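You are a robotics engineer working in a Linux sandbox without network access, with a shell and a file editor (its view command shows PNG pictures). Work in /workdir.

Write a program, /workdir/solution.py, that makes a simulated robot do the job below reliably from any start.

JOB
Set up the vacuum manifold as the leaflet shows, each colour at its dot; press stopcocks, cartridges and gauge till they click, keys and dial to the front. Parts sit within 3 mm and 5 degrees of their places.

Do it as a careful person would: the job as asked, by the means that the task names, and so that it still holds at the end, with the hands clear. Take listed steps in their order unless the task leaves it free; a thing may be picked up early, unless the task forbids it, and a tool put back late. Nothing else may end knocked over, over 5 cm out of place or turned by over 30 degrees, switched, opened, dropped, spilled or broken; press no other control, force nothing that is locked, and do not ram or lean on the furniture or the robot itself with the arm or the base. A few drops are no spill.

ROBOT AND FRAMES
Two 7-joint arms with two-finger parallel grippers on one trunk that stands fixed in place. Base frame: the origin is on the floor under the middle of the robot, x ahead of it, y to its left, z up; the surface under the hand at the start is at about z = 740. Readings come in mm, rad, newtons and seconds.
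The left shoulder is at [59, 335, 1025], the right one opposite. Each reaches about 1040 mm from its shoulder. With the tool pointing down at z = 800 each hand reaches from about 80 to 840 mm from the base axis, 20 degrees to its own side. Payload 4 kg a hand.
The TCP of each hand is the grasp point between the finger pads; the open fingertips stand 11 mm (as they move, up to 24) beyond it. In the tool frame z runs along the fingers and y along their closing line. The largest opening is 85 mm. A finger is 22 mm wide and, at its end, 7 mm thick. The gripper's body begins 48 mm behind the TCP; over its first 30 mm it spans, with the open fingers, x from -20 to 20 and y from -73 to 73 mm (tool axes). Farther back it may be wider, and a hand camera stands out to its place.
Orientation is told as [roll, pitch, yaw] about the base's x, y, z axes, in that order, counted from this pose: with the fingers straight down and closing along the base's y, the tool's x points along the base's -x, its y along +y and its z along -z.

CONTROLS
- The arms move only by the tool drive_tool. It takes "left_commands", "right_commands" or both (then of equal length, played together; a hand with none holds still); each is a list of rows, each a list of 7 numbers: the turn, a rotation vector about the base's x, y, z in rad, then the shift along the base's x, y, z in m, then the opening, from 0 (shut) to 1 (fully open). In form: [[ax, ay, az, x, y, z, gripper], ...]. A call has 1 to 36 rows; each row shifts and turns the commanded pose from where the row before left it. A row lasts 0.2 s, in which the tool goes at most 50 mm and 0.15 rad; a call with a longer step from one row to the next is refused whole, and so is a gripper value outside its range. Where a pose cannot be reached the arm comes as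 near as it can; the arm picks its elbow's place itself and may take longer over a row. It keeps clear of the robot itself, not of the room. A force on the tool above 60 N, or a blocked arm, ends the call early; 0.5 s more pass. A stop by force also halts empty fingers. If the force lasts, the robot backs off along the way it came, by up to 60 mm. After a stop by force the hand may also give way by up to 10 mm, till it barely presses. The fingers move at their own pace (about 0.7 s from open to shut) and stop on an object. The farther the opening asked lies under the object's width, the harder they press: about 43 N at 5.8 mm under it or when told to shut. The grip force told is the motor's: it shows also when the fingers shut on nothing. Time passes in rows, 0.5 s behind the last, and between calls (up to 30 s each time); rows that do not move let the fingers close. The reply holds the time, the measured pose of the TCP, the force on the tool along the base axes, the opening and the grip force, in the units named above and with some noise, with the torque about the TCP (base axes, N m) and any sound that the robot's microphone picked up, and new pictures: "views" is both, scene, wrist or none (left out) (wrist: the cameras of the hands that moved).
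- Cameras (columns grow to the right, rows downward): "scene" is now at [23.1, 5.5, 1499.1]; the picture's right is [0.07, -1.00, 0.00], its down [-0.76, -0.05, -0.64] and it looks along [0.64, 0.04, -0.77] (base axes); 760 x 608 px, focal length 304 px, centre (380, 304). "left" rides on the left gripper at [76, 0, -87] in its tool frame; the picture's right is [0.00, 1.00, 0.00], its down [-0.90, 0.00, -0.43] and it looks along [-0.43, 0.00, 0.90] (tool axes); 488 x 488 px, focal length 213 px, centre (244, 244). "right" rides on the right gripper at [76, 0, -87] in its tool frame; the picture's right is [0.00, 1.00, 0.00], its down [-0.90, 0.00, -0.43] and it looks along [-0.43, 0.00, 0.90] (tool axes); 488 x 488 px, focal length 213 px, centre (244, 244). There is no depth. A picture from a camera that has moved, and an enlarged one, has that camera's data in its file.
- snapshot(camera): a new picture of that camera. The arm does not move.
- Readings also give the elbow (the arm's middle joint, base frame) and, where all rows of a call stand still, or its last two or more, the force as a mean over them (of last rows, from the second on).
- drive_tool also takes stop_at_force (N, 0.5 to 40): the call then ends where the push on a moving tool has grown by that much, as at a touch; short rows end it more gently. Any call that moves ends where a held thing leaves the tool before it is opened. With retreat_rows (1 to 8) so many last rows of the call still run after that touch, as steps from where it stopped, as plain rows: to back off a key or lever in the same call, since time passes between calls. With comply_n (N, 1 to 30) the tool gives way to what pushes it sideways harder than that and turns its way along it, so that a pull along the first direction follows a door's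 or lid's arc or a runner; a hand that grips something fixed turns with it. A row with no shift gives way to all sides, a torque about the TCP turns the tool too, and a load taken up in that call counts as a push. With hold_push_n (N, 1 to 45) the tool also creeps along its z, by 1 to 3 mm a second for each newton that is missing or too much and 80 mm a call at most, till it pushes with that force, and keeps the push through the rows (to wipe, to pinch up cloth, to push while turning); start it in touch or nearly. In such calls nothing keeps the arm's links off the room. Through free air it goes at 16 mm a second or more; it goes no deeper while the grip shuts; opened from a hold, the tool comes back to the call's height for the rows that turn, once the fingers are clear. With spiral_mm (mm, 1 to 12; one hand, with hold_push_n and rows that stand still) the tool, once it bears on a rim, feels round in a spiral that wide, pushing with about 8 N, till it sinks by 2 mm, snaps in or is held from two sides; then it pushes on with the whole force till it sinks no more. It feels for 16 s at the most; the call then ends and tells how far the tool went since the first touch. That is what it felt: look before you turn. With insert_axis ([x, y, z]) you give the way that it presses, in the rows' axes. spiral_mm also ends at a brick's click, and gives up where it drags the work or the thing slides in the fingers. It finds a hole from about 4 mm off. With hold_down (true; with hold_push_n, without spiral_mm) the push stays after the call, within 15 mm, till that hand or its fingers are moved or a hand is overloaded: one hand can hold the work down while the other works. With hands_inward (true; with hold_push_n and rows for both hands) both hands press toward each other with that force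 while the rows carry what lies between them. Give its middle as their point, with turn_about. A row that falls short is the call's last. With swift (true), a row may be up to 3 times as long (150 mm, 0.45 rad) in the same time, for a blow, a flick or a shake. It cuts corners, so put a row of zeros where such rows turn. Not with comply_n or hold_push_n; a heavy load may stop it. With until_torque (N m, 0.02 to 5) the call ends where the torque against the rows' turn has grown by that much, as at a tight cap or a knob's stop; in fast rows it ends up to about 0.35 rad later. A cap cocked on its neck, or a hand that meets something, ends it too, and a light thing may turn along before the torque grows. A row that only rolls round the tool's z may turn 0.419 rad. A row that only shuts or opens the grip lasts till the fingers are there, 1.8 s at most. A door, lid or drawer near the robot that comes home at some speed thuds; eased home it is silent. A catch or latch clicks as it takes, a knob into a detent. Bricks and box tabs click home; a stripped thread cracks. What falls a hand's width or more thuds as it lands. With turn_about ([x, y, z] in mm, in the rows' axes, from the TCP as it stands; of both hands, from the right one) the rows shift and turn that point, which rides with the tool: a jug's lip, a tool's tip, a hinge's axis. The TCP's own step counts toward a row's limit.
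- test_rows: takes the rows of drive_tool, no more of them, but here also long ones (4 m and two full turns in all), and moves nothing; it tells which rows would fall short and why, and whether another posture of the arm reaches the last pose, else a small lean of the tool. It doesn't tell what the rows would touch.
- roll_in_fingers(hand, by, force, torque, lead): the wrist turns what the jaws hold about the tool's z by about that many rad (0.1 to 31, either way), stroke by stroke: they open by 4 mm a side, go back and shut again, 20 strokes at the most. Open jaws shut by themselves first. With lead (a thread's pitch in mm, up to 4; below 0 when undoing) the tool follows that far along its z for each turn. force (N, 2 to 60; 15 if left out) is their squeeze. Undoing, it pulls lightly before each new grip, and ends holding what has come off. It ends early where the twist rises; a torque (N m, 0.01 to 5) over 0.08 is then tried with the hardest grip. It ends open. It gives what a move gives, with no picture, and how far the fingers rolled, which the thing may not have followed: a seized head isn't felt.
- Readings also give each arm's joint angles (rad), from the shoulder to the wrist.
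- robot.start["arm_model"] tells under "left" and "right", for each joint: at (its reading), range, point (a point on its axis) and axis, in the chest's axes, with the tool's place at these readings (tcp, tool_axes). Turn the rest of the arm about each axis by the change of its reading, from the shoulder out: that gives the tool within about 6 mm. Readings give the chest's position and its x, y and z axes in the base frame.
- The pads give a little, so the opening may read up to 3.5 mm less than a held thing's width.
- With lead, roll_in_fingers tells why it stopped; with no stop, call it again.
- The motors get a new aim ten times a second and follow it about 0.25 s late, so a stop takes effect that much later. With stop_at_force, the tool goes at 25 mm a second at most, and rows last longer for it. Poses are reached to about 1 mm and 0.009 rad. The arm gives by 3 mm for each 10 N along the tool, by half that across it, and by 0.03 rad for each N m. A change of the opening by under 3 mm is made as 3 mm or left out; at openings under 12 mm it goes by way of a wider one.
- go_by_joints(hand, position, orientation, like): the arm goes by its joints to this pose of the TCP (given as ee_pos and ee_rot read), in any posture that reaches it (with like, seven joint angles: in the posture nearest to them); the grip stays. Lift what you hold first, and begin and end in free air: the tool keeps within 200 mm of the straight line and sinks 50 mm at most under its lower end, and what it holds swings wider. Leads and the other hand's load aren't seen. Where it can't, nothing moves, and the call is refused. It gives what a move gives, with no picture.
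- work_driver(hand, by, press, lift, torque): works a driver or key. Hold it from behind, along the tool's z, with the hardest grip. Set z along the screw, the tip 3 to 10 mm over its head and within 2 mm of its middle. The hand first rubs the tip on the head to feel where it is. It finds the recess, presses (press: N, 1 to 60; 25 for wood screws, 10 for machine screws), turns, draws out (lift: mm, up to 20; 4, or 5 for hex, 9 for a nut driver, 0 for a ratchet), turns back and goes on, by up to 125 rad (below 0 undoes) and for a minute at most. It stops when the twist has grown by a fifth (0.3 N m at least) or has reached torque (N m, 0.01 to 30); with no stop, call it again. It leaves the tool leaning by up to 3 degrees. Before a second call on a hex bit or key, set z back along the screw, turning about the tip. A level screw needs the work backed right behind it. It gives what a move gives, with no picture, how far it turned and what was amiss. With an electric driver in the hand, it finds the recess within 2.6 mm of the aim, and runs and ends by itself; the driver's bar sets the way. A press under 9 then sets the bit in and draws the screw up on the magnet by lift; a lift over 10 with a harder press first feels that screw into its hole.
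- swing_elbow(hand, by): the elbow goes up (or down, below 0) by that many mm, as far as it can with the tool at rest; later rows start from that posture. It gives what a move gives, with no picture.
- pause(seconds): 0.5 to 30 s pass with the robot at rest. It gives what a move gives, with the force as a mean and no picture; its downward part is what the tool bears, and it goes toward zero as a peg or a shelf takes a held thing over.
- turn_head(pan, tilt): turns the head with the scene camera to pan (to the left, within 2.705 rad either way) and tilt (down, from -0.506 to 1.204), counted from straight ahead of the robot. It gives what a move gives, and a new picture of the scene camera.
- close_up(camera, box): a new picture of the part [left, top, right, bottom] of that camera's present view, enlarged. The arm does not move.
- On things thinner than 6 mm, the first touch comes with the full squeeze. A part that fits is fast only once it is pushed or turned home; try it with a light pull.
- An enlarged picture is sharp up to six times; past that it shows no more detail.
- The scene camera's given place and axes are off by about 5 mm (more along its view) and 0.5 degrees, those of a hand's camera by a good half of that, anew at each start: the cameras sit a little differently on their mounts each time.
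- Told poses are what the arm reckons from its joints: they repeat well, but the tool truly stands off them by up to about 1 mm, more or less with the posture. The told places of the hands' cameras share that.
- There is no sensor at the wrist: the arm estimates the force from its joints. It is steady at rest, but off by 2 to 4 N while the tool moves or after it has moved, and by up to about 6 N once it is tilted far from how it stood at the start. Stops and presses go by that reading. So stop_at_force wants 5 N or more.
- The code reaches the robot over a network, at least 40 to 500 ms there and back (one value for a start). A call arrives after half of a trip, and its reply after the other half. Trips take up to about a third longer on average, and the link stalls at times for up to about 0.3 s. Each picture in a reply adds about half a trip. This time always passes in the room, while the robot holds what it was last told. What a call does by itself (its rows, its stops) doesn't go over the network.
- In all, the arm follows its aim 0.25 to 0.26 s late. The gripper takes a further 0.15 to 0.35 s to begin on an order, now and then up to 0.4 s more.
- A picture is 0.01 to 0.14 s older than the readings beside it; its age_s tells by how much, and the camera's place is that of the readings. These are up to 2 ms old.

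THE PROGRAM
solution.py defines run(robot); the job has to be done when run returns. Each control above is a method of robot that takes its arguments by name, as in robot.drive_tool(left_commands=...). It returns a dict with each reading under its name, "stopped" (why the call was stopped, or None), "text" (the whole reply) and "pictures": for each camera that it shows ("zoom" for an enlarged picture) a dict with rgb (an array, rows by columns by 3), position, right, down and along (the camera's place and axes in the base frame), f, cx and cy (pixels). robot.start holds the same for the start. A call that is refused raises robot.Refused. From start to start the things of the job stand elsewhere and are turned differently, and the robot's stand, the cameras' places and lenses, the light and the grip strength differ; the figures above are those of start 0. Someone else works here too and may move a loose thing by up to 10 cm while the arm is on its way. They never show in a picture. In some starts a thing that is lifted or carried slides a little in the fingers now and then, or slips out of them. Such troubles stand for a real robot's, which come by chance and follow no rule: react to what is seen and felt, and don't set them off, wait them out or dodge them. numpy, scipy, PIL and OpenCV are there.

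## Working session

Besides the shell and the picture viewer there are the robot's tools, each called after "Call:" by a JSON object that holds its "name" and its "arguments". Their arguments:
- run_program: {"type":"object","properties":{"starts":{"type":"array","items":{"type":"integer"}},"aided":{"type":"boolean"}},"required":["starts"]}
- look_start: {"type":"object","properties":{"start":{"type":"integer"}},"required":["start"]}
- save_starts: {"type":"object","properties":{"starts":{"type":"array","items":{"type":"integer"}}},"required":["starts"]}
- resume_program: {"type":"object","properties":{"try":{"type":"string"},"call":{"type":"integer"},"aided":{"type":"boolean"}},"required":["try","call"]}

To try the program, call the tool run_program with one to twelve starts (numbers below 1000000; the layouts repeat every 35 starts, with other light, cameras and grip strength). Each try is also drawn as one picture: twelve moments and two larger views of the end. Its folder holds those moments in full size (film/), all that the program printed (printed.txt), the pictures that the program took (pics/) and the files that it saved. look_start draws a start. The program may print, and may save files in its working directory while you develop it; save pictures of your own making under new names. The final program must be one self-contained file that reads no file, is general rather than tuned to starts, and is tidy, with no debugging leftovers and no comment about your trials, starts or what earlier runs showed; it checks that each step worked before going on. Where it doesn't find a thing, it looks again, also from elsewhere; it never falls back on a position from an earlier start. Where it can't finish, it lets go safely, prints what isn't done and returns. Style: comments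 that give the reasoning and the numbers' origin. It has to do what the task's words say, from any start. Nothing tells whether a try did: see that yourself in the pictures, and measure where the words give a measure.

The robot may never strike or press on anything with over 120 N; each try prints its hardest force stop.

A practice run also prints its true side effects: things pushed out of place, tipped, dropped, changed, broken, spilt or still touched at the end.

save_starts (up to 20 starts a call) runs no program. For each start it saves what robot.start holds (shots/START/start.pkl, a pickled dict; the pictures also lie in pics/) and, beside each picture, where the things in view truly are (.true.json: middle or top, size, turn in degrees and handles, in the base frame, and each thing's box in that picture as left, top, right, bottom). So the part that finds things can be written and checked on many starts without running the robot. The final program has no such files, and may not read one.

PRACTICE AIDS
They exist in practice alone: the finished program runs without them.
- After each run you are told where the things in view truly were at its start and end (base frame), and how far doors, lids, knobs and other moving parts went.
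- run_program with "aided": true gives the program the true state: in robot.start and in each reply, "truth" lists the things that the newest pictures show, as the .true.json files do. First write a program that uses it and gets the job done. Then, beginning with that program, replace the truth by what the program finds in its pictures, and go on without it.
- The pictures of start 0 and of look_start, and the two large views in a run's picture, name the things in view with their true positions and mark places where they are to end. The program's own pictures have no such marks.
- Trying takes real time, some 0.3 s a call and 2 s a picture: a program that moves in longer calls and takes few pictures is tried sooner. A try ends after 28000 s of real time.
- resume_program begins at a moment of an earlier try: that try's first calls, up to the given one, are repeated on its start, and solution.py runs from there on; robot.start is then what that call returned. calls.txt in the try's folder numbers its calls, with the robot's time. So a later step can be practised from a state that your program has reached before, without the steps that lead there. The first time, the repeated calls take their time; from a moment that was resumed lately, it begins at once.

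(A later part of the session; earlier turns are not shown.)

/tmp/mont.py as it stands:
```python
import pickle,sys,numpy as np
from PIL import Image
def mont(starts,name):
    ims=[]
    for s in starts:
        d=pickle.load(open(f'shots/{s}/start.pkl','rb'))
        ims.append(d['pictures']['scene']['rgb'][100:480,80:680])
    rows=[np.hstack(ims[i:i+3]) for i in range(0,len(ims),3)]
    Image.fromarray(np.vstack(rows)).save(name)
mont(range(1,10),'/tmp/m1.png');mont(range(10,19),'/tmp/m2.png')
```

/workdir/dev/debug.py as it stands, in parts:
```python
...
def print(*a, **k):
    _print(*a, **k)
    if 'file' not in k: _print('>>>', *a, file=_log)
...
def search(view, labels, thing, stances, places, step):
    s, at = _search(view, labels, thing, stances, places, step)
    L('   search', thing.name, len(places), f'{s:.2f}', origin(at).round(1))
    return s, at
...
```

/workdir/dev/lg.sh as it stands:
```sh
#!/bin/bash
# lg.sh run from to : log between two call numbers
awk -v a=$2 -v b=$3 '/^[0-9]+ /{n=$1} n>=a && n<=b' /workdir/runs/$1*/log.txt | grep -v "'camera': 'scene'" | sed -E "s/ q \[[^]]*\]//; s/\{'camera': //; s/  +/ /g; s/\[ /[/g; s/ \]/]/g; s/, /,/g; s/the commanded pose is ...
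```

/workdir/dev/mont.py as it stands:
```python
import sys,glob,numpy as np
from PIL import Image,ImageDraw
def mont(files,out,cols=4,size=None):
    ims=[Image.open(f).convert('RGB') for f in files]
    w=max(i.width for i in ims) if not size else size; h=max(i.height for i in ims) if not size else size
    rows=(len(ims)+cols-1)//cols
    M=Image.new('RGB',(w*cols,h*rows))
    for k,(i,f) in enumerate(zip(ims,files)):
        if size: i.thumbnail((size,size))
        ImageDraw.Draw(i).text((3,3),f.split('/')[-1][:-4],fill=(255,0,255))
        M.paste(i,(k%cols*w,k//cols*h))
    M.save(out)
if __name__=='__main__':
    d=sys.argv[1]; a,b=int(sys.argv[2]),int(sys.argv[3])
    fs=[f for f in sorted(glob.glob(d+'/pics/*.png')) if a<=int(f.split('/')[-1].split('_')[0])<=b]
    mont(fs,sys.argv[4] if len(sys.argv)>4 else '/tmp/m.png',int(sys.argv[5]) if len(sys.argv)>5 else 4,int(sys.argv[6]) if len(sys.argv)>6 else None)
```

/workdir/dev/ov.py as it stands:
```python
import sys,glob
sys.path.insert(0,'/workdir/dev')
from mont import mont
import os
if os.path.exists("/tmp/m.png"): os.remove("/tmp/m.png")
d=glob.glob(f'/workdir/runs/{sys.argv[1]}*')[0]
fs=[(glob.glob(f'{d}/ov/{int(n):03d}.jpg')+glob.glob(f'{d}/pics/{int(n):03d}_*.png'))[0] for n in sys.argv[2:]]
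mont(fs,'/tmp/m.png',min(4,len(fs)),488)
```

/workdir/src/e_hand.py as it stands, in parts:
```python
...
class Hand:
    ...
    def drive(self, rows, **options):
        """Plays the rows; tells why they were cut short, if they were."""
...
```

View /tmp/m.png

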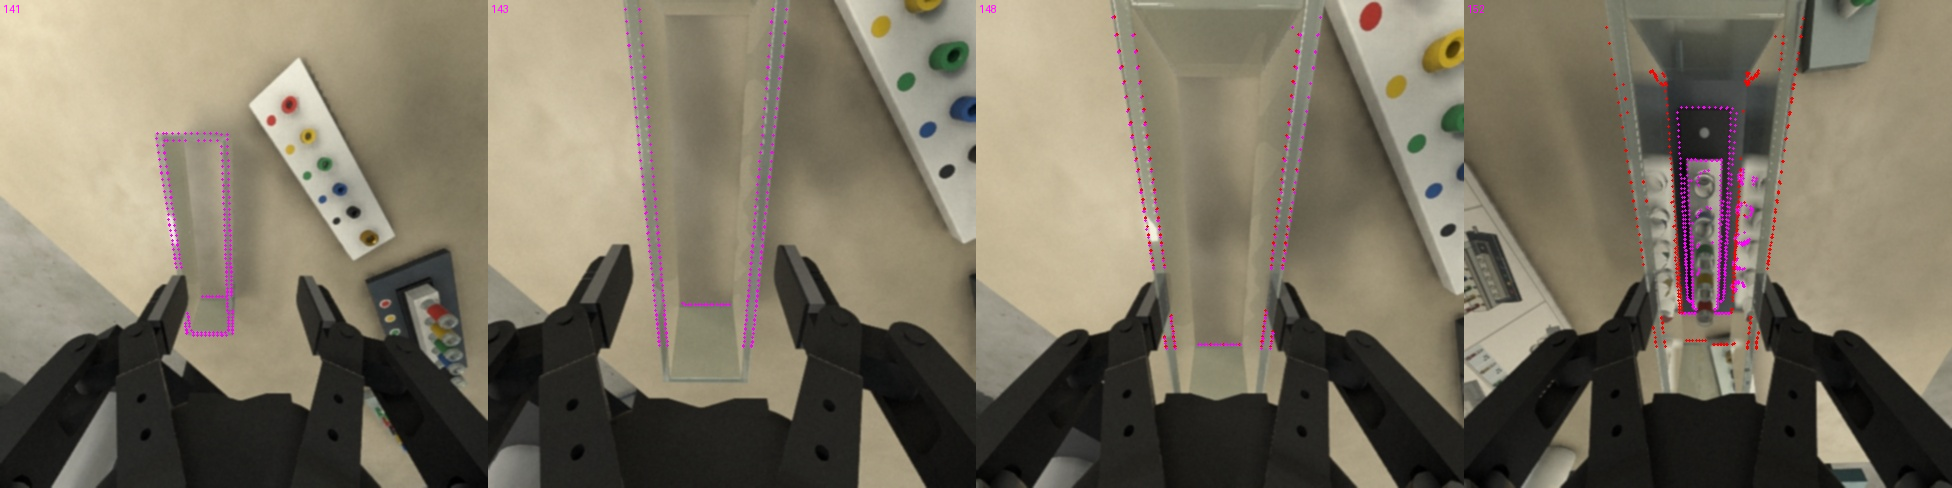

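```bash
cd /workdir && cat > dev/slides.py <<'E'
"true height of the held part under the hand, at the pick and at each later look"
import sys,re,glob,numpy as np
lim=float(sys.argv[2]) if len(sys.argv)>2 else 1.8
for d in sorted(glob.glob(f'/workdir/runs/{sys.argv[1]}*')):
    n=0; held=False; rec={}; name=''; count=0
    def flush():
        global rec,count
        v=list(rec.items()); rec={}
        if len(v)>1:
            count+=1; z=np.array([x[1][0] for x in v]); r=np.array([x[1][1] for x in v])
            if abs(z-z[0]).max()>lim or abs(r-r[0]).max()>lim+.7 or max(x[1][2] for x in v)>2: print(d[14:],name,' '.join(f'{k}:{a-z[0]:.1f}/{b-r[0]:.1f}/{t}' for k,(a,b,t) in v[:7]))
    for l in open(d+'/log.txt'):
        if m:=re.match(r'(\d+) t\d+ . drive.* at \[(.*?)\].* w (\S+) (\S+)',l):
            hand=np.array(m[2].split(','),float); was=held; held=float(m[4])>15 and float(m[3])>4
            if was and not held: flush()
        if re.match(r'\d+ ',l): n=int(l.split()[0])
        if l.startswith('== install'): flush(); name=l.split(' cpu')[0][11:]
        if held and l.startswith('   fit '+name) and 'err' in l and n not in rec:
            v=[np.array(x.split(),float) for x in re.findall(r'\[(.*?)\]',l)]
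            t=v[2]-v[3]-hand; rec[n]=t[2],np.hypot(*t[:2]),int(float(l.split('/')[-1]))
    flush(); print(d[14:],count,'carries')
E
python3 dev/slides.py 023; python3 dev/slides.py 022; dev/lg.sh 023_start8 139 160
```

```text
023_start17 0 carries
023_start3 chamber 148:0.0/0.0/0 152:-4.5/0.4/0 156:-3.6/0.8/0 164:-3.8/-0.7/2 168:-4.3/-0.5/2 176:-4.4/0.1/1 178:-4.4/-0.1/1
023_start3 13 carries
023_start4 10 carries
023_start7 plate 162:0.0/0.0/0 167:-0.7/0.3/3 170:-0.2/1.4/0
023_start7 15 carries
023_start8 5 carries
023_start9 blue cartridge 425:0.0/0.0/0 428:-0.6/-0.9/0 431:1.3/0.8/9
023_start9 green cartridge 459:0.0/0.0/1 463:-0.4/1.2/1 467:1.8/1.5/10
023_start9 16 carries
022_start0 black vial 77:0.0/0.0/1 80:0.2/-2.6/1 84:0.1/-2.0/1
022_start0 9 carries
022_start1 black vial 51:0.0/0.0/1 54:0.1/-2.1/1 57:0.1/-2.6/1
022_start1 red vial 90:0.0/0.0/0 93:0.0/-2.9/0 97:0.4/-2.7/0
022_start1 yellow cartridge 371:0.0/0.0/0 374:-0.9/0.7/1 378:-0.5/0.2/0 389:1.8/0.5/1 392:1.9/0.1/1
022_start1 15 carries
022_start2 chamber 151:0.0/0.0/0 154:-3.4/0.2/0 158:-2.7/0.2/1
022_start2 10 carries
022_start3 0 carries
139 t275 l drive 3 [0. 0. 31.4] at [561.1,174.0,855.0] F [-0.4,-0.5,-1.9] w 26.0 0.1
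== check left red vial cpu27
140 t278 l drive 7 [-8.1 55.1 -8.] at [552.7,229.4,846.4] F [0.8,1.6,-1.1] w 26.0 0.1
141 close_up 'left','box': [234,131,396,293]}
 fit base q0.56 d [-0.1 -2.5 0.] [0. 0. 0.9] at [466.2 192.6 740.] 170.4 | err [2.3 0.3 0.5] yaw 1 tilt 0/0
 search base 21 0.26 [464.3 194.1 740.]
 fit base q0.52 d [1.7 -1.4 0.] [0. 0. 0.8] at [466. 192.7 740.] 170.3 | err [2.1 0.3 0.5] yaw 1 tilt 0/0
 fit red vial q0.80 d [0.6 -0.2 1.4] [0.5 -0.2 5.3] at [553.7 177.7 762.4] -109.3 | err [3.6 1.5 1.4] yaw 0 tilt 1/0
>>> red vial [-0.1 0.6 1.4] [-0.1 0.6 5.3] 0.6
== install chamber cpu28
== pick chamber cpu28
== plan chamber cpu28
 plan left cost 0.1 width (58,66) lean 8 direct
142 t282 l drive 15 [-62.5 233.4 68.6] at [490.2,462.5,915.2] F [1.1,-0.5,-1.1] w 65.9 0.0
143 snapshot 'left'}
 fit chamber q0.66 d [2.7 -0.8 0.] [0. 0. 0.2] at [442.8 461.9 740.] 127.5 | err [1.8 -2.1 0.] yaw -179 tilt 0/0
 search chamber 121 0.36 [440.2 461.8 740.]
 fit chamber q0.66 d [2.7 0.2 0.] [0. 0. -1.3] at [442.8 461.9 740.] 127.5 | err [1.8 -2.1 0.] yaw -179 tilt 0/0
== plan chamber cpu28
 plan left cost 0.1 width (58,66) lean 8 direct
144 t284 l drive 7 [-45.8 -2.6 -72.5] at [444.2,459.9,842.8] F [0.5,0.2,-0.3] w 65.9 0.0
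145 close_up 'left','box': [37,86,424,473]}
 fit chamber q0.32 d [-6.2 8.4 0.] [0. 0. 0.4] at [436.7 470.4 740.] 127.9 | err [-4.3 6.4 0.] yaw -179 tilt 0/0
 search chamber 29 0.21 [447.8 456.9 740.]
 fit chamber q0.29 d [-10.1 14.3 0.] [0. 0. -0.6] at [437.7 471.2 740.] 126.9 | err [-3.3 7.2 0.] yaw 180 tilt 0/0
>>> the chamber is not where it was
== pick chamber cpu28
== plan chamber cpu28
 plan left cost 0.1 width (58,66) lean 8 direct
146 t287 l drive 7 [48.6 2. 72.2] at [493.0,462.0,914.5] F [1.2,0.9,-2.6] w 65.9 0.1
147 snapshot 'left'}
 fit chamber q0.59 d [0.2 -0. 0.] [0. 0. 0.3] at [443. 461.9 740.] 127.8 | err [2. -2.1 0.] yaw -179 tilt 0/0
 search chamber 121 0.39 [441.8 461.9 740.]
 fit chamber q0.58 d [1.2 0. 0.] [0. 0. 0.3] at [443. 461.9 740.] 127.8 | err [2. -2.1 0.] yaw -179 tilt 0/0
== plan chamber cpu29
 plan left cost 0.1 width (58,66) lean 8 direct
148 t290 l drive 7 [-48.4 -2.1 -71.8] at [444.8,459.8,842.5] F [-0.2,0.7,-0.7] w 65.9 0.2
149 close_up 'left','box': [36,87,424,475]}
 fit chamber q0.66 d [-5.9 8.5 0.] [0. 0. 0.] at [437.1 470.4 740.] 127.9 | err [-3.9 6.4 0.] yaw -179 tilt 0/0
 search chamber 29 0.21 [448. 455.9 740.]
 fit chamber q0.37 d [-10. 15.1 0.] [0. 0. -0.7] at [438. 471.1 740.] 127.1 | err [-3. 7.1 0.] yaw -180 tilt 0/0
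150 t291 l drive 1 [-6.1 8.6 0.2] at [438.8,468.3,843.5] F [-0.1,0.6,-1.6] w 65.9 0.1
151 t293 l drive 8 [0. 0. -37.8] at [438.1,468.8,805.1] F [0.1,0.1,-0.8] w 65.9 0.0
152 t294 l drive 1 [0.6 -0.4 0.6] at [439.1,468.6,805.9] F [-0.1,-0.2,-0.5] w 65.9 0.0
153 t296 l drive 1 [0. 0. 0.] at [439.0,468.2,806.0] F [0.9,0.3,-0.9] w 58.4 39.4
154 close_up 'left','box': [0,0,488,488]}
 fit chamber q0.32 d [0.7 0.2 0.] [0. 0. -0.1] at [437.9 470.7 740.] 128.1 | err [-4.1 5.7 0.] yaw -179 tilt 0/0
 fit chamber q0.27 d [0.2 0.2 -0.5] [0.1 0.1 -0.] at [437.4 470.7 739.5] 128.2 | err [-4.6 5.6 -0.5] yaw -179 tilt 0/0
155 t297 l drive 3 [0. 0. 12.] at [439.2,468.1,818.7] F [0.9,0.2,-7.5] w 58.4 39.4
== plan chamber cpu29
 plan left cost 0.0 width (58,66) lean 7 direct
== approach left cpu29
156 t302 l drive 20 [29.8 -276. 75.3] at [469.0,192.1,893.3] F [0.8,1.9,-6.1] w 58.4 39.5
157 close_up 'left','box': [0,0,488,488]}
 fit base q0.64 d [-0.6 3.1 0.] [0. 0. -0.9] at [465.6 195.8 740.] 169.5 | err [1.8 3.6 0.5] yaw 1 tilt 0/0
 search base 21 0.13 [464.2 199.6 740.]
 fit base q0.63 d [-0.5 -3.6 0.] [0. 0. -0.9] at [463.7 196. 740.] 169.5 | err [-0.2 3.8 0.5] yaw 1 tilt 0/0
 fit chamber q0.19 d [0.4 0.2 -0.] [-0. -0.2 -0.] at [466.5 193.2 826.7] 170.3 | err [-6.6 3.1 -0.3] yaw -179 tilt 0/0
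 fit chamber q0.23 d [1.9 -0.1 0.3] [0. 0.2 0.] at [468. 192.9 827.1] 170.3 | err [-4.7 2.7 0.1] yaw -179 tilt 0/0
158 t304 l drive 1 [-0.6 3.1 0.7] at [468.5,195.2,893.9] F [0.6,0.8,-4.8] w 58.4 39.4
159 t307 l drive 13 [0. 0. -63.] at [468.2,195.7,831.2] F [0.4,0.6,-4.6] w 58.4 39.3
160 close_up 'left','box': [0,0,488,488]}
 fit base q0.52 d [0.3 0.1 0.] [0. 0. -0.1] at [465.9 195.9 740.] 169.5 | err [2.1 3.7 0.5] yaw 0 tilt 0/0
 search base 21 0.18 [466.6 199.8 740.]
 fit base q0.52 d [0.1 -4.2 0.] [0. 0. 0.] at [466.7 195.6 740.] 169.6 | err [2.9 3.4 0.5] yaw 1 tilt 0/0
 fit chamber q0.40 d [0.7 0.4 -0.2] [-0.1 -0.4 -0.] at [466. 197. 764.5] 169.8 | err [-7.1 3. -0.5] yaw -179 tilt 0/0
 fit chamber q0.42 d [1. -0.1 -1.6] [-0.1 -0.6 -0.] at [466.3 196.5 763.1] 169.8 | err [-6.9 2.5 -1.9] yaw -179 tilt 0/0
== enter left cpu31
```

```bash
cd /workdir && for s in 3 4 7 8 9; do echo start $s; awk '/== calibrate/{on=1} /== install/{exit} on' runs/023_start$s/log.txt | grep -E "mount|fit base" | sed -E 's/ +/ /g' | cut -c1-130; done
```

```text
start 3
 fit base q0.86 d [-0.2 -0.1 0. ] [0. 0. 0.2] at [663. 222. 740.] -93.8 | err [0.3 3. 0.5] yaw 0 tilt 0/0
 fit base q0.84 d [0.2 0.8 0. ] [0. 0. 0.3] at [660.2 220.8 740. ] -93.7 | err [-2.5 1.8 0.5] yaw 0 tilt 0/0
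 fit base q0.88 d [ 1. -0.2 0. ] [ 0. 0. -0.1] at [660.1 217.6 740. ] -93.8 | err [-2.6 -1.4 0.5] yaw 0 tilt 0/0
 fit base q0.42 d [ 0.2 -0.4 0. ] [ 0. 0. -1.] at [663.3 216.2 740. ] -93.3 | err [ 0.8 -2.8 0.5] yaw 1 tilt 0/0
 fit base q0.49 d [1.5 1.7 0. ] [0. 0. 0.1] at [665.8 217.9 740. ] -93.2 | err [ 3.3 -1.1 0.5] yaw 1 tilt 0/0
 fit base q0.23 d [-0.2 1.5 0. ] [ 0. 0. -0.4] at [658.7 220.3 740. ] -93.6 | err [-4. 1.4 0.5] yaw 0 tilt 0/0
 fit base q0.87 d [ 3.4 -1. 0. ] [ 0. 0. -0.2] at [662.1 219.3 740. ] -93.9 | err [-0.6 0.4 0.5] yaw 0 tilt 0/0
 mount [-0.21 -1.8 6.46] [ 0.08 -0.29 -0.38]
 mount [ 1.53 -0.61 -2.41] [ 0.28 -0.07 0.05]
 mount [-1.6 5.31 -7.44] [0.27 0.3 0.45]
start 4
 fit base q0.94 d [-0. -0.6 0. ] [0. 0. 0.7] at [663.8 197. 740. ] -94.7 | err [1. 1. 0.5] yaw 0 tilt 0/0
 fit base q0.92 d [ 0.5 -0.6 0. ] [0. 0. 0.4] at [661.3 197.4 740. ] -95.0 | err [-1.6 1.4 0.5] yaw 0 tilt 0/0
 fit base q0.92 d [0.9 0.7 0. ] [0. 0. 0.1] at [660.2 195.1 740. ] -94.9 | err [-2.6 -0.9 0.5] yaw 0 tilt 0/0
 fit base q0.76 d [ 0.1 -0. 0. ] [0. 0. 0.1] at [660.3 192.1 740. ] -94.7 | err [-2.5 -3.9 0.5] yaw 0 tilt 0/0
 fit base q0.83 d [-0.2 -0.5 0. ] [0. 0. 0.2] at [663.2 192.5 740. ] -94.5 | err [ 0.4 -3.4 0.5] yaw 0 tilt 0/0
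 fit base q0.94 d [0.5 0.2 0. ] [ 0. 0. -0.1] at [663.7 195.8 740. ] -94.6 | err [ 0.9 -0.2 0.5] yaw 0 tilt 0/0
 fit base q0.89 d [-1.6 -0.6 0. ] [ 0. 0. -0.3] at [662.1 195.2 740. ] -94.9 | err [-0.8 -0.8 0.5] yaw 0 tilt 0/0
 mount [ 1.18 11.86 5.01] [0.04 0.02 0.45]
 mount [2.06 0.7 0.43] [ 0.48 -0.09 0.06]
 mount [-1.17 -0.89 -1.8 ] [-0.23 -0.25 0.19]
start 7
 fit base q0.64 d [0.6 1.9 0. ] [ 0. 0. -0.3] at [498.3 89.5 740. ] 150.0 | err [-0.4 -0.5 0.5] yaw -1 tilt 0/0
 fit base q0.74 d [-0.1 -0.2 0. ] [0. 0. 0.4] at [499.2 90.2 740. ] 150.7 | err [0.5 0.1 0.5] yaw -0 tilt 0/0
 fit base q0.75 d [-0.1 -0.1 0. ] [ 0. 0. -0.2] at [499.1 91.1 740. ] 150.5 | err [0.4 1. 0.5] yaw -0 tilt 0/0
 fit base q0.65 d [0.5 0.1 0. ] [ 0. 0. -0.1] at [499.6 93.2 740. ] 150.4 | err [0.9 3.1 0.5] yaw -1 tilt 0/0
 fit base q0.58 d [-0.2 0.8 0. ] [ 0. 0. -0.2] at [497.4 93. 740. ] 150.2 | err [-1.2 3. 0.5] yaw -1 tilt 0/0
 fit base q0.67 d [ 0. -0.8 0. ] [0. 0. 1.1] at [496.4 89.3 740. ] 151.4 | err [-2.3 -0.9 0.5] yaw 0 tilt 0/0
 fit base q0.94 d [2.6 1. 0. ] [ 0. 0. -0.5] at [499.1 90.3 740. ] 150.8 | err [0.4 0.1 0.5] yaw -0 tilt 0/0
 mount [-0.83 1.9 0.55] [-0.79 -0.42 0.13]
 mount [ 1.47 -0.94 -1.8 ] [-0.53 -0.31 -0.43]
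 mount [ 5.03 1.21 -3.3 ] [-0.03 -0.59 -0.05]
start 8
 fit base q0.74 d [ 0.9 -0.4 0. ] [0. 0. 0.2] at [466.2 193.2 740. ] 169.4 | err [2.4 1.1 0.5] yaw 0 tilt 0/0
 fit base q0.66 d [ 0.3 -2.2 0. ] [ 0. 0. -0.1] at [464.5 196.1 740. ] 169.2 | err [0.7 3.9 0.5] yaw 0 tilt 0/0
 fit base q0.64 d [ 0.7 -0.4 0. ] [ 0. 0. -1.6] at [461.2 194.6 740. ] 169.0 | err [-2.6 2.5 0.5] yaw 0 tilt 0/0
 fit base q0.86 d [ 0. -1. 0.] [ 0. 0. -0.] at [461.2 197.7 740. ] 169.0 | err [-2.6 5.6 0.5] yaw 0 tilt 0/0
 fit base q0.87 d [ 0. -0.4 0. ] [0. 0. 0.3] at [457.2 192.3 740. ] 169.3 | err [-6.6 0.1 0.5] yaw 0 tilt 0/0
 fit base q0.73 d [ 0.1 -0.5 0. ] [ 0. 0. -0.1] at [460.3 186.8 740. ] 169.2 | err [-3.5 -5.4 0.5] yaw 0 tilt 0/0
 fit base q0.64 d [2.3 5.2 0. ] [0. 0. 0.] at [462.5 191.9 740. ] 169.2 | err [-1.3 -0.2 0.5] yaw 0 tilt 0/0
 mount [ 5.61 6.73 -2.3 ] [ 0.43 -0.37 0.02]
 mount [-1.69 -2.96 -1.28] [-0.4 0.61 -0.06]
 mount [ 5.02 -2.02 -2.37] [ 0.08 -0.06 0.01]
start 9
 fit base q0.98 d [ 0.3 -0.5 0. ] [ 0. 0. -1.] at [645. 97.8 740. ] -96.0 | err [-2. -2.2 0.5] yaw 0 tilt 0/0
 fit base q0.88 d [-0.1 -0.9 0. ] [ 0. 0. -1.] at [648.9 98.8 740. ] -96.1 | err [ 1.9 -1.1 0.5] yaw -0 tilt 0/0
 fit base q0.95 d [-0. 0.3 0. ] [ 0. 0. -0.1] at [649.9 103.1 740. ] -96.1 | err [2.9 3.2 0.5] yaw -0 tilt 0/0
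 fit base q0.78 d [ 0.8 -1.1 0. ] [ 0. 0. -0.3] at [644.7 99. 740. ] -96.5 | err [-2.4 -0.9 0.5] yaw -0 tilt 0/0
 fit base q0.91 d [0. 1. 0.] [ 0. 0. -0.] at [645.8 97. 740. ] -96.5 | err [-1.4 -3. 0.5] yaw -0 tilt 0/0
 fit base q0.93 d [ 0. -0.3 0. ] [0. 0. 0.1] at [647.8 97.7 740. ] -96.4 | err [ 0.7 -2.2 0.5] yaw -0 tilt 0/0
 fit base q0.86 d [-1.4 1.6 0. ] [0. 0. 0.1] at [646.4 99.3 740. ] -96.3 | err [-0.7 -0.6 0.5] yaw -0 tilt 0/0
 mount [ 0.61 -2.01 -7.95] [-0.28 -0.55 0.06]
 mount [-0.81 3.26 3.44] [-0. -0.04 0.54]
 mount [-2.23 -0.33 1.02] [ 0.3 0.29 -0.16]
```

```bash
cd /workdir && dev/lg.sh 023_start9 418 442 | grep -v "search\|fit plate"; python3 dev/ov.py 023_start9 421 425 428 431
```

```text
418 close_up 'left','box': [163,189,325,351]}
 fit blue cartridge q1.00 d [0.5 -1. 0.] [0. 0. 2.5] at [680.7 -174.6 748.5] 92.6 | err [-0.3 2.4 -0.5] yaw 0 tilt 0/0
419 t810 l drive 1 [0.6 -1.3 0.3] at [673.2,-164.3,848.9] F [1.1,3.3,1.3] w 26.7 0.1
420 t812 l drive 1 [0.9 0. 0.3] at [675.1,-164.2,850.1] F [1.0,2.9,0.3] w 26.7 0.0
421 t814 l drive 1 [-1. -0.1 -0.9] at [673.1,-164.3,847.8] F [2.1,2.4,0.2] w 26.7 0.0
422 t817 l drive 12 [0. 0. -57.6] at [673.3,-164.5,790.4] F [1.0,1.7,1.4] w 26.7 0.0
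423 t817 l drive 1 [0.8 0.2 -0.2] at [674.6,-164.1,790.7] F [0.7,1.5,1.0] w 26.7 0.0
424 t819 l drive 1 [0. 0. 0.] at [674.6,-164.1,790.7] F [1.1,1.7,0.8] w 15.1 36.0
425 close_up 'left','box': [165,196,327,358]}
 fit blue cartridge q0.77 d [-0.9 -0.5 0.] [-0. 0. 0.] at [680.3 -174.8 748.5] 92.6 | err [-0.7 2.2 -0.5] yaw 0 tilt 0/0
 fit blue cartridge q0.96 d [-5.4 8.4 -0.6] [7.8 5. -0.1] at [674.9 -166.3 747.9] 92.2 | err [-3.4 6.4 -1.4] yaw 0 tilt 9/0
 fit blue cartridge q0.85 d [-0.1 0.1 -0.5] [0. 0. -0.] at [680.2 -174.7 748.] 92.6 | err [-0.8 2.3 -1.] yaw 0 tilt 0/0
426 t820 l drive 3 [0. 0. 12.] at [674.0,-163.9,803.1] F [0.0,1.8,-1.3] w 15.1 36.2
== plan blue cartridge cpu50
 plan left cost 0.9 width (15,27) lean 30 direct
== approach left cpu50
427 t826 l drive 22 [-34.7 259.3 154.4] at [639.1,94.6,957.3] F [0.4,1.3,-0.2] w 15.1 35.9
428 close_up 'left','box': [167,196,329,358]}
 fit blue cartridge q0.82 d [0.5 0.4 -0.3] [0. 0. -0.] at [643.7 83.8 914.2] 83.7 | err [-0.4 1.7 -0.8] yaw 0 tilt 0/0
 fit blue cartridge q0.94 d [-3.6 9.7 -0.2] [8.7 3.8 -0.] at [639.6 93.1 914.3] 83.3 | err [-2.5 6.3 -1.1] yaw 0 tilt 10/0
429 t828 l drive 2 [2.2 0.6 -0.5] at [641.8,95.4,956.9] F [0.8,2.2,-0.5] w 15.1 35.8
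430 t831 l drive 9 [0. 0. -41.2] at [641.8,95.5,915.4] F [-0.3,3.4,1.1] w 15.1 36.1
431 close_up 'left','box': [168,210,330,372]}
 fit blue cartridge q0.92 d [-0.4 -0.1 -0.1] [0.1 0. -0.] at [644.5 87.5 873.2] 83.7 | err [-2.4 6.3 -1.8] yaw 0 tilt 0/9
 fit blue cartridge q0.87 d [-1.8 3.2 0.5] [3.1 1.4 -0.] at [643.1 90.7 873.7] 83.6 | err [-3.1 7.9 -1.3] yaw 0 tilt 4/9
== enter left cpu52
432 t834 l drive 8 [0. 0. -15.7] at [641.8,95.7,903.3] F [-0.5,2.8,6.6] w 15.1 36.0
== press cpu52
433 t835 l drive 2 [-0. -0.1 -3.] at [641.9,95.7,903.2] F [-2.3,3.7,11.0] w 15.1 35.9
434 t836 l drive 2 [-0.4 0. -3.] at [642.1,95.7,903.2] F [-1.9,3.2,14.6] w 15.1 36.3
435 t837 l drive 2 [-0.4 -0. -3.] at [642.1,95.8,903.1] F [-3.1,4.0,19.2] w 15.1 35.3
436 t838 l drive 2 [-0.6 0. -3.] at [642.0,95.8,903.0] F [-2.8,4.4,23.6] w 15.1 35.7
437 t839 l drive 2 [-0.5 0.1 -3.] at [642.1,95.8,903.0] F [-4.0,5.0,28.2] w 15.1 35.7
438 t840 l drive 2 [2.2 0.1 14.7] at [642.8,95.5,903.5] F [-1.5,3.1,8.5] w 15.1 36.1
439 t841 l drive 1 [0. 0. 4.7] at [642.2,95.8,904.1] F [0.5,2.6,1.1] w 15.1 35.7
440 t843 l drive 1 [0. 0. 0.] at [642.2,95.9,904.2] F [0.2,3.0,1.2] w 27.5 0.1
441 t845 l drive 6 [0. 0. 61.4] at [642.6,96.0,965.7] F [0.7,0.9,-1.3] w 27.5 0.1
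== push_home blue cartridge cpu52
442 t849 l drive 18 [2. -9.3 3.6] at [644.4,87.0,969.2] F [-0.1,1.9,0.9] w 0.0 25.7Traceback (most recent call last):
  File "/workdir/dev/ov.py", line 7, in <module>
    fs=[(glob.glob(f'{d}/ov/{int(n):03d}.jpg')+glob.glob(f'{d}/pics/{int(n):03d}_*.png'))[0] for n in sys.argv[2:]]
        ~~~~~~~~~~~~~~~~~~~~~~~~~~~~~~~~~~~~~~~~~~~~~~~~~~~~~~~~~~~~~~~~~~~~~~~~~~~~~~~~~^^^
IndexError: list index out of range
```

View /tmp/m.png

```text
The path /tmp/m.png does not exist. Please provide a valid path.
```

```bash
cd /workdir && python3 dev/ov.py 023_start9 418 425 428 431
```

```text
(no output)
```

View /tmp/m.png

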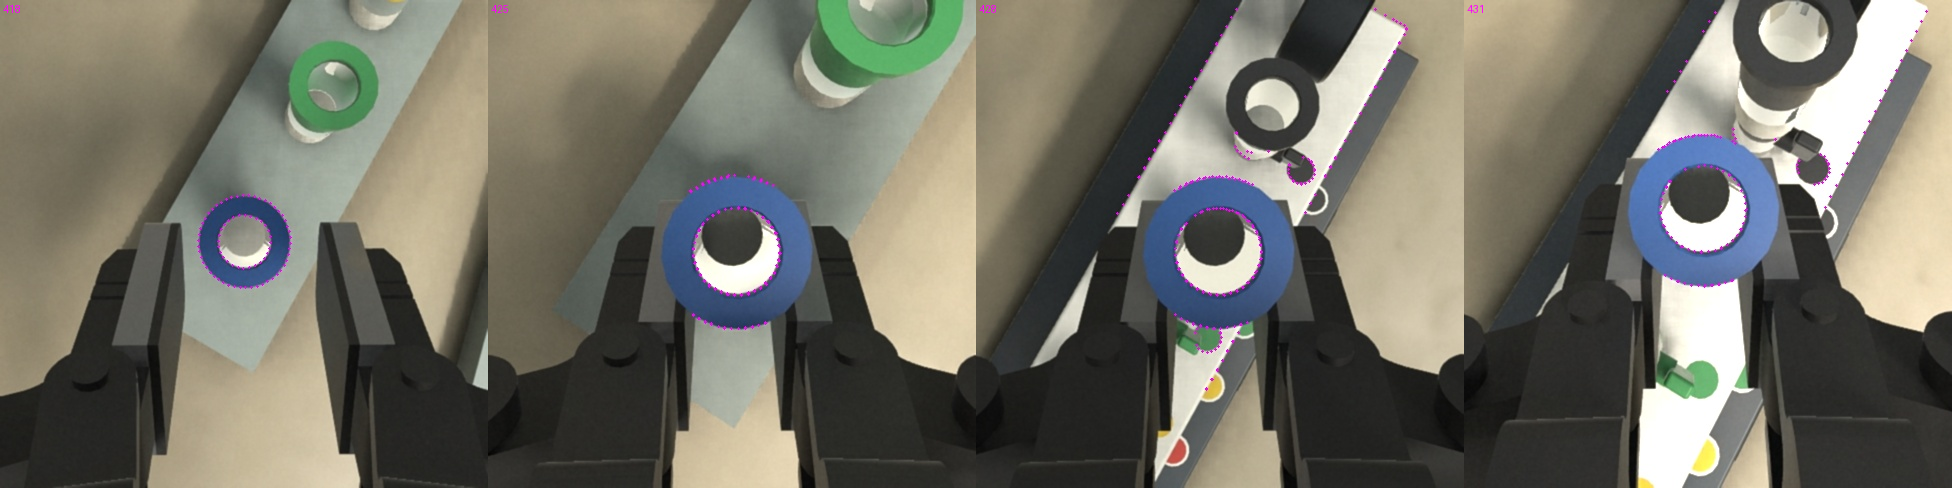

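```bash
cd /workdir && dev/lg.sh 023_start3 408 434 | grep -v "search\|== plan" | cut -c1-150; echo; dev/lg.sh 023_start4 303 335 | grep -v "search\|== plan" | cut -c1-150
```

```text
408 t873 l drive 29 [-16. 352.7 151.2] at [656.2,183.3,982.2] F [0.7,-2.2,-0.2] w 19.7 41.1
409 close_up 'left','box': [133,122,330,319]}
 fit plate q0.74 d [-0.1 0.5 0.] [0. 0. 0.] at [662.9 220.2 819.] -93.7 | err [-0.1 1.2 0.] yaw -1 tilt 0/0
 fit plate q0.77 d [-1.1 -0.5 0.] [0. 0. 0.] at [662.9 220.3 819.] -93.7 | err [-0.1 1.3 0.] yaw -1 tilt 0/0
 fit black cartridge q0.54 d [0.2 -0.2 0.7] [-0.2 -0.1 -0.] at [659.8 175.2 912.7] 116.1 
 fit black cartridge q0.56 d [-0. 0.7 1.2] [-0.5 -0.3 -0.] at [659.6 176.1 913.2] 116.1 
410 t875 l drive 1 [-0.8 -0. -0.2] at [654.8,182.8,982.0] F [1.7,-1.6,-0.2] w 19.7 41.0
411 t876 l drive 1 [0.6 0.5 0.] at [655.5,183.0,982.3] F [-0.6,-2.3,-0.3] w 19.7 40.9
412 t878 l drive 8 [0. 0. -37.7] at [656.0,183.5,944.2] F [2.6,-2.1,2.5] w 19.7 40.4
413 close_up 'left','box': [151,161,313,323]}
 fit plate q0.88 d [0.1 -0.2 0.] [0. 0. -0.] at [663.1 220.1 819.] -93.7 | err [0.1 1.1 0.] yaw -1 tilt 0/0
 fit black cartridge q0.51 d [0. -0.5 0.6] [-0.3 -0.2 -0.] at [659.3 175.3 875.2] 116.1 
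 fit black cartridge q0.50 d [-0.1 0.4 1.1] [-0.8 -0.4 0.] at [659.2 176.1 875.7] 116.1 
== enter left cpu54
414 t880 l drive 1 [-0.3 -0.3 -1.4] at [655.8,183.3,943.5] F [2.6,-1.8,2.3] w 19.7 41.2
415 t882 l drive 8 [0. 0. -15.7] at [655.1,183.3,940.1] F [1.9,-1.3,2.3] w 19.7 40.9 stopped in row 6 (left hand): the force on the tool changed by as
== wiggle cpu54
416 t886 l drive 18 [0. -0. -12.] at [657.9,182.0,939.5] F [2.9,-1.7,12.9] w 19.7 41.0
417 t887 l drive 2 [0. 0. 11.4] at [655.7,183.3,939.5] F [3.1,-0.2,-0.3] w 19.7 40.8
418 t896 l drive 1 [0. 0. 0.] at [649.0,184.5,931.1] F [2.1,0.1,1.3] w 19.7 41.1 the left tool went since the first touch: [-6.7,1.4,-8.3] stopped in 
419 t897 l drive 1 [6.7 -1.3 0.] at [654.9,184.0,931.5] F [-0.7,2.7,1.8] w 19.7 40.8
420 t898 l drive 1 [0.8 -0.8 -0.4] at [656.2,183.2,931.2] F [0.2,3.1,2.8] w 19.7 40.8
== press cpu54
421 t899 l drive 2 [-0.4 0.7 -3.] at [656.1,183.4,931.2] F [0.0,2.1,5.2] w 19.7 41.3
422 t900 l drive 2 [-0.3 0.5 -3.] at [656.3,183.2,931.1] F [-0.9,1.5,10.0] w 19.7 40.9
423 t901 l drive 2 [-0.6 0.5 -3.] at [656.1,183.3,931.1] F [-0.5,1.1,12.8] w 19.7 40.9
424 t902 l drive 2 [-0.4 0.4 -3.] at [656.7,183.5,930.9] F [-1.3,1.7,18.3] w 19.7 40.5
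425 t903 l drive 2 [2.2 -1.8 11.7] at [657.1,182.8,931.2] F [1.1,1.1,3.1] w 19.7 41.0
426 t905 l drive 1 [0. 0. 0.] at [657.0,183.1,930.1] F [2.2,0.2,3.1] w 28.9 0.2 heard: thud
427 t906 l drive 3 [0. 0. 35.6] at [656.8,183.0,966.5] F [1.7,0.1,-2.0] w 28.9 0.1
== push_home black cartridge cpu54
428 t912 l drive 24 [3.1 -10.6 2.8] at [660.2,171.7,968.5] F [0.7,-0.9,1.8] w 0.0 33.3
429 close_up 'left','box': [156,150,320,314]}
 fit plate q0.65 d [-0.6 -1.9 0.] [0. 0. -0.2] at [662.5 218.2 819.] -94.0 | err [-0.5 0.2 0.] yaw 0 tilt 0/0
 fit plate q0.67 d [0.5 -0.7 0.] [0. 0. -0.3] at [662.6 218.3 819.] -94.0 | err [-0.4 0.3 0.] yaw -0 tilt 0/0
430 t914 l drive 1 [-1. -1.1 -9.2] at [659.4,171.4,959.8] F [0.7,-1.4,1.7] w 0.0 33.2
431 t915 l drive 1 [-0.2 -0.8 -0.5] at [659.2,170.4,958.8] F [0.5,-0.7,1.9] w 0.0 33.2
432 t917 l drive 8 [0. 0. -15.] at [659.1,170.4,943.8] F [1.0,1.5,2.9] w 0.0 32.5
== press cpu55
433 t918 l drive 1 [0. 0. 0.] at [659.1,170.4,943.9] F [1.0,1.6,3.1] w 0.0 32.8
434 t919 l drive 3 [0. 0. 20.] at [658.9,170.4,964.7] F [2.0,0.0,0.0] w 0.0 33.3
>>> black cartridge pushed False
== check left black cartridge cpu55

303 snapshot 'right'}
 fit blue stopcock q0.92 d [0.5 0.4 0.] [0. 0. -2.] at [599.3 -169.9 748.5] -64.5 | err [-1.2 -1.1 -0.5] yaw -2 tilt 0/0
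 plan right cost 5.3 width (13.6,21) lean 8 relay
304 t545 r drive 5 [7. -1. -17.6] at [601.0,-174.2,847.4] F [-0.6,0.5,-1.1] w 21.3 0.2
305 close_up 'right','box': [158,140,320,302]}
 fit blue stopcock q0.90 d [-0.1 0.1 0.] [0. 0. 1.3] at [599.2 -169.8 748.5] -63.2 | err [-1.3 -1.1 -0.5] yaw -1 tilt 0/0
306 t546 r drive 1 [-0. 0.9 0.1] at [601.6,-173.0,847.9] F [-0.9,1.3,-1.7] w 21.3 0.0
307 t547 r drive 1 [-0.6 -0.3 -0.4] at [600.5,-173.2,846.8] F [-0.1,0.0,-1.6] w 21.3 0.0
308 t549 r drive 10 [0. 0. -46.8] at [600.4,-173.6,800.6] F [-1.0,1.4,0.5] w 21.3 0.0
309 t550 r drive 1 [0.6 0.3 -0.6] at [601.6,-172.9,799.7] F [-1.5,1.2,0.6] w 21.3 0.1
310 t551 r drive 1 [-0.6 -0.4 0.3] at [600.6,-172.8,799.8] F [-0.4,1.0,-0.1] w 21.3 0.0
311 t552 r drive 1 [0. 0. 0.] at [600.6,-172.8,799.9] F [-0.3,0.8,0.1] w 13.7 46.8
312 close_up 'right','box': [156,177,318,339]}
 fit blue stopcock q0.66 d [-0.9 -0.9 0.] [0. -0. -0.5] at [598.2 -170.8 748.5] -63.7 | err [-1.3 -1. -0.5] yaw -2 tilt 0/2
 fit blue stopcock q0.63 d [-0.3 0.7 1.2] [-0.3 -0.2 -0.1] at [597.9 -170.1 749.7] -63.8 | err [-1.6 -0.2 0.7] yaw -2 tilt 0/2
313 t554 r drive 3 [0. 0. 12.] at [601.2,-173.2,812.4] F [-0.9,1.1,-2.5] w 13.7 46.9
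 plan right cost 3.0 width (13.6,21) lean 8 relay
== approach right cpu40
314 t557 r drive 14 [-58.1 112.6 9.5] at [542.4,-61.0,821.8] F [-0.1,1.3,-1.2] w 13.7 47.2
315 close_up 'right','box': [161,159,323,321]}
 fit rack q0.35 d [2.5 2.3 0.] [0. 0. 1.6] at [570.1 -107.9 740.] -60.9 
316 t559 r drive 7 [-24.9 -49.2 66.] at [517.9,-110.2,887.7] F [-0.8,0.0,-2.2] w 13.1 46.9
317 snapshot 'right'}
 fit rack q0.69 d [1.6 2.7 0.] [0. 0. 0.5] at [569.1 -107.5 740.] -62.0 
 fit rack q0.69 d [0.6 2.7 0.] [0. 0. 0.5] at [569.1 -107.5 740.] -62.0 
318 t561 r drive 5 [26.3 52.1 -65.8] at [544.2,-57.8,821.8] F [-1.2,1.2,-1.9] w 13.1 47.3
319 t562 r drive 3 [0. 0. -11.] at [544.1,-57.7,810.3] F [-2.1,0.7,-1.1] w 13.1 46.9
320 close_up 'right','box': [160,163,322,325]}
 fit rack q0.29 d [-0.6 0.4 0.] [0. 0. -0.4] at [568.5 -107.1 740.] -62.4 
321 t565 r drive 9 [-25. -49.8 77.5] at [519.2,-107.6,887.9] F [-1.4,1.0,-1.6] w 13.1 46.5
322 snapshot 'right'}
 fit rack q0.76 d [-0. 0.7 0.] [0. 0. 0.1] at [569.1 -106.8 740.] -61.8 
 fit rack q0.76 d [-0.1 0.7 0.] [0. 0. 0.1] at [569.1 -106.8 740.] -61.8 
== enter right cpu41
323 t567 r drive 5 [24.9 50.1 -78.] at [543.8,-58.0,809.6] F [-0.3,0.4,0.0] w 13.1 46.5
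324 t569 r drive 8 [0. 0. -14.7] at [544.0,-57.9,807.3] F [-0.5,1.0,-1.1] w 13.1 46.7 stopped in row 6 (right hand): the force on the tool changed by 
325 t573 r drive 1 [0. 0. 0.] at [541.8,-62.0,799.6] F [-1.1,0.5,-1.2] w 13.1 46.5 the right tool went since the first touch: [-2.6,-4.0,-7.6] stopped
326 t574 r drive 1 [2.3 4.5 0.] at [544.0,-57.5,799.9] F [-0.6,-0.6,-1.0] w 13.1 46.5
327 t575 r drive 1 [0. 0. 0.] at [543.9,-57.4,799.8] F [-0.7,0.6,-1.3] w 21.3 0.0
328 t576 r drive 2 [0. 0. 21.2] at [544.0,-57.5,820.6] F [-1.2,1.0,-2.7] w 21.3 0.1
== pick blue stopcock cpu41
 plan left cost 3.0 width (13.6,18.5) lean 0 direct
329 t582 r drive 25 [-124. -272.5 179.4] at [419.8,-329.9,999.5] F [-0.7,0.3,-1.7] w 21.3 0.1
330 t587 l drive 23 [157.7 -618.3 -174.9] at [536.8,-58.6,824.3] F [-0.4,0.3,0.4] w 18.4 0.1
331 snapshot 'left'}
 fit blue stopcock q0.65 d [-1.7 1.5 0.] [0. 0. -0.2] at [539.9 -54. 748.5] -62.1 | err [-3.5 1.6 -0.5] yaw -34 tilt 0/0
 fit blue stopcock q0.61 d [0.3 0.5 0.] [0. 0. -2.8] at [539.9 -54. 748.5] -64.6 | err [-3.7 1.8 -0.5] yaw -37 tilt 0/0
 plan left cost 3.0 width (13.6,18.5) lean 0 direct
332 t589 l drive 5 [3.1 4.6 -7.4] at [539.9,-53.4,817.5] F [0.1,0.8,0.3] w 18.4 0.0
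333 close_up 'left','box': [159,179,321,341]}
 fit blue stopcock q0.69 d [-0.2 -0. 0.] [0. 0. 0.1] at [539.7 -54.1 748.5] -62.0 | err [-3.7 1.6 -0.5] yaw -34 tilt 0/0
 fit blue stopcock q0.69 d [-2.2 -0. 0.] [0. 0. 0.5] at [539.7 -54.1 748.5] -61.6 | err [-3.7 1.6 -0.5] yaw -34 tilt 0/0
334 t590 l drive 1 [-0.2 -0.7 -0.6] at [539.7,-54.2,816.4] F [0.2,1.3,0.6] w 18.4 0.1
335 t592 l drive 7 [0. 0. -31.4] at [540.9,-57.0,795.2] F [-0.5,-0.4,-0.2] w 18.4 0.1 stopped in row 7 (left hand): the force on the tool changed by a
```

```bash
cd /workdir && cat > dev/presses.py <<'E'
"each insertion in brief: depth reached after each phase, measured from the hand's height at the last sight"
import sys,re,glob,numpy as np
for d in sorted(glob.glob(f'/workdir/runs/{sys.argv[1]}*')):
    out=None
    for l in open(d+'/log.txt'):
        if l.startswith('== install'): name=l.split(' cpu')[0][11:]
        if m:=re.match(r'   plan (\w).*width \((.*?),.*lean (\d+) (\w)',l): how=f'{m[1]} w{m[2]} {m[3]}° {m[4]}'
        if l.startswith(('== enter','== push_home')) and re.search(sys.argv[2],name):
            if out: print(out)
            out=f'{d[14:]} {n} {name} {how if "enter" in l else "PUSH"}:'; z0=None; last=None; tag=''
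        elif out and l.startswith(('== wiggle','== press')): out+=' '+l[3]; 
        elif out and l.startswith(('==','>>>')): print(out, l[4:].strip() if l[0]=='>' else ''); out=None
        if m:=re.match(r'(\d+) t\d+ . drive (\d+) \[(.*?)\] at \[(.*?)\] F \[(.*?)\]',l):
            n=m[1]; p=np.array(m[4].split(','),float); v=np.array(m[3].split(),float); F=np.array(m[5].split(','),float)
            if out:
                if z0 is None and v[2]<-10: z0=prev; out+=f' {p[2]-z0[2]:.1f}({np.hypot(*(p-z0)[:2]):.1f})'
                elif 'first touch' in l: out+=' S'+re.search(r'touch: (\[.*?\])',l)[1].replace(' ','')
                elif z0 is not None and int(m[2])==18: out+=f'{p[2]-z0[2]:.1f}'
                if 'heard' in l and z0 is not None: out+=f' {l.split("heard: ")[1][:4].upper()}@{p[2]-z0[2]:.1f}/{F[2]:.0f}N'
            prev=p
E
python3 dev/presses.py 023 "stopc|gauge|cartr" | sed 's/023_start//; s/ stopcock/ S/; s/ cartridge/ C/'
```

```text
3 231 red S l w13.6 0° d: -5.2(0.3) w-4.5 S[-2.3,0.3,-6.7] SNAP@-11.1/2N 
3 253 green S l w13.6 0° d: -5.1(0.6) w-4.1 S[-2.5,1.0,-4.6] p SNAP@-10.5/31N 
3 283 black S l w13.6 0° d: -4.8(0.9) w-11.0 SNAP@-11.0/10N 
3 307 yellow S l w13.6 0° d: -9.5(0.6) p SNAP@-10.6/20N 
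3 335 blue S l w13.6 37° r: -3.0(0.1) S[-3.7,1.4,-7.5] 
3 354 blue S l w13.6 0° d: -4.4(0.3) w-3.8 S[-2.0,-1.9,-5.4] p SNAP@-10.5/26N 
3 384 gauge l w16 22° d: -11.2(0.4) p SNAP@-12.6/18N 
3 412 black C l w20.8 38° d: -3.4(0.7) w-4.0 S[-6.7,1.4,-8.3] p THUD@-13.4/3N
3 427 black C PUSH: -15.0(0.1) p black cartridge pushed False
3 448 blue C l w15 30° d: -4.5(0.2) w-5.1 S[-0.5,-0.3,0.0] the blue cartridge does not go in
3 458 blue C l w15 30° d: -5.0(0.8) w-6.0 S[0.8,-0.2,0.0] the blue cartridge does not go in
3 470 blue C l w15 30° d: -4.6(0.9) w-5.4 S[-0.7,-0.2,0.0] the blue cartridge does not go in
3 482 blue C l w15 31° d: -5.0(0.6) w-5.9 S[4.7,0.5,1.0] the blue cartridge does not go in
3 496 blue C l w15 31° d: -2.0(0.3) w-2.1 S[1.6,-0.9,-0.8] the blue cartridge does not go in
3 511 blue C l w15 31° d: -3.4(1.3) w-4.9 S[3.7,0.8,1.0] the blue cartridge does not go in
4 201 red S l w13.6 0° d: -4.4(0.1) w-3.9 S[-1.5,0.1,-5.1] p SNAP@-11.3/26N 
4 229 green S l w13.6 0° d: -4.2(0.7) w-4.5 S[-2.8,-0.3,-4.6] p SNAP@-10.6/27N 
4 263 black S l w13.6 8° d: -5.5(0.5) w-10.5 SNAP@-10.5/11N 
4 286 yellow S l w13.6 7° d: -10.2(0.5) p SNAP@-11.6/26N 
4 321 blue S r w13.6 8° r: -78.3(55.4) S[-2.6,-4.0,-7.6] 
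7 190 green S l w13.6 8° d: -6.3(0.8) w-11.3 SNAP@-11.3/12N 
7 213 red S l w13.6 15° d: -9.9(0.4) p SNAP@-11.0/21N 
7 241 black S r w13.6 8° d: -9.2(0.4) p SNAP@-10.9/29N 
7 271 yellow S r w13.6 22° d: -2.5(0.9) w-8.8 p SNAP@-9.7/15N 
7 306 blue S r w13.6 7° r: -79.3(105.6) 
7 324 blue S r w13.6 0° d: -4.7(0.1) w-11.3 SNAP@-11.3/7N 
7 346 gauge r w16 15° d: -11.7(0.9) p SNAP@-13.2/18N 
7 377 black C r w20.8 0° d: -4.2(1.7) w-5.6 S[-1.6,1.2,-3.0] p
7 391 black C PUSH: -30.1(443.8) p SNAP@-50.7/27N black cartridge pushed True
7 422 blue C r w15 30° d: -4.8(0.5) w-6.2 p SNAP@-10.9/22N 
7 453 green C r w15 30° d: -3.8(0.6) w-5.5 p SNAP@-9.5/21N 
7 486 yellow C r w15 30° d: -3.1(0.5) w-4.8 p SNAP@-9.2/20N 
7 517 red C r w15 30° d: -4.9(0.2) w-6.4 p SNAP@-10.7/20N 
9 197 green S l w13.6 8° d: -4.3(0.0) w-11.4 SNAP@-11.4/8N 
9 218 red S l w13.6 8° d: -5.7(0.1) w-11.7 SNAP@-11.7/10N 
9 241 black S r w13.6 8° d: -4.8(0.3) w-4.5 S[-1.6,-2.0,-6.3] SNAP@-10.7/3N 
9 269 yellow S r w13.6 38° d: -9.3(1.1) p SNAP@-10.5/20N 
9 301 blue S r w13.6 37° r: -9.6(0.6) 
9 321 blue S l w13.6 8° d: -10.1(0.4) p SNAP@-11.4/23N 
9 347 gauge r w16 15° d: -11.9(0.3) p SNAP@-13.4/22N 
9 378 black C r w20.8 23° d: -1.4(0.1) w-2.5 S[1.6,3.4,-4.2] p
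9 395 black C PUSH: -31.7(439.4) p SNAP@-51.2/26N black cartridge pushed True
9 430 blue C l w15 30° d: -12.1(0.2) p
9 441 blue C PUSH: -15.6(0.1) p blue cartridge pushed False
9 466 green C l w15 30° d: -10.2(0.7) p THUD@-10.3/-0N
9 480 green C PUSH: -10.1(1.3) p green cartridge pushed False
9 507 yellow C l w15 45° d: -4.7(0.6) w-5.9 S[-1.2,-1.1,-0.3] p SNAP@-10.8/23N 
9 542 red C l w15 52° d: -2.0(0.4) w-3.7 S[1.6,-1.1,-0.3] the red cartridge does not go in
```

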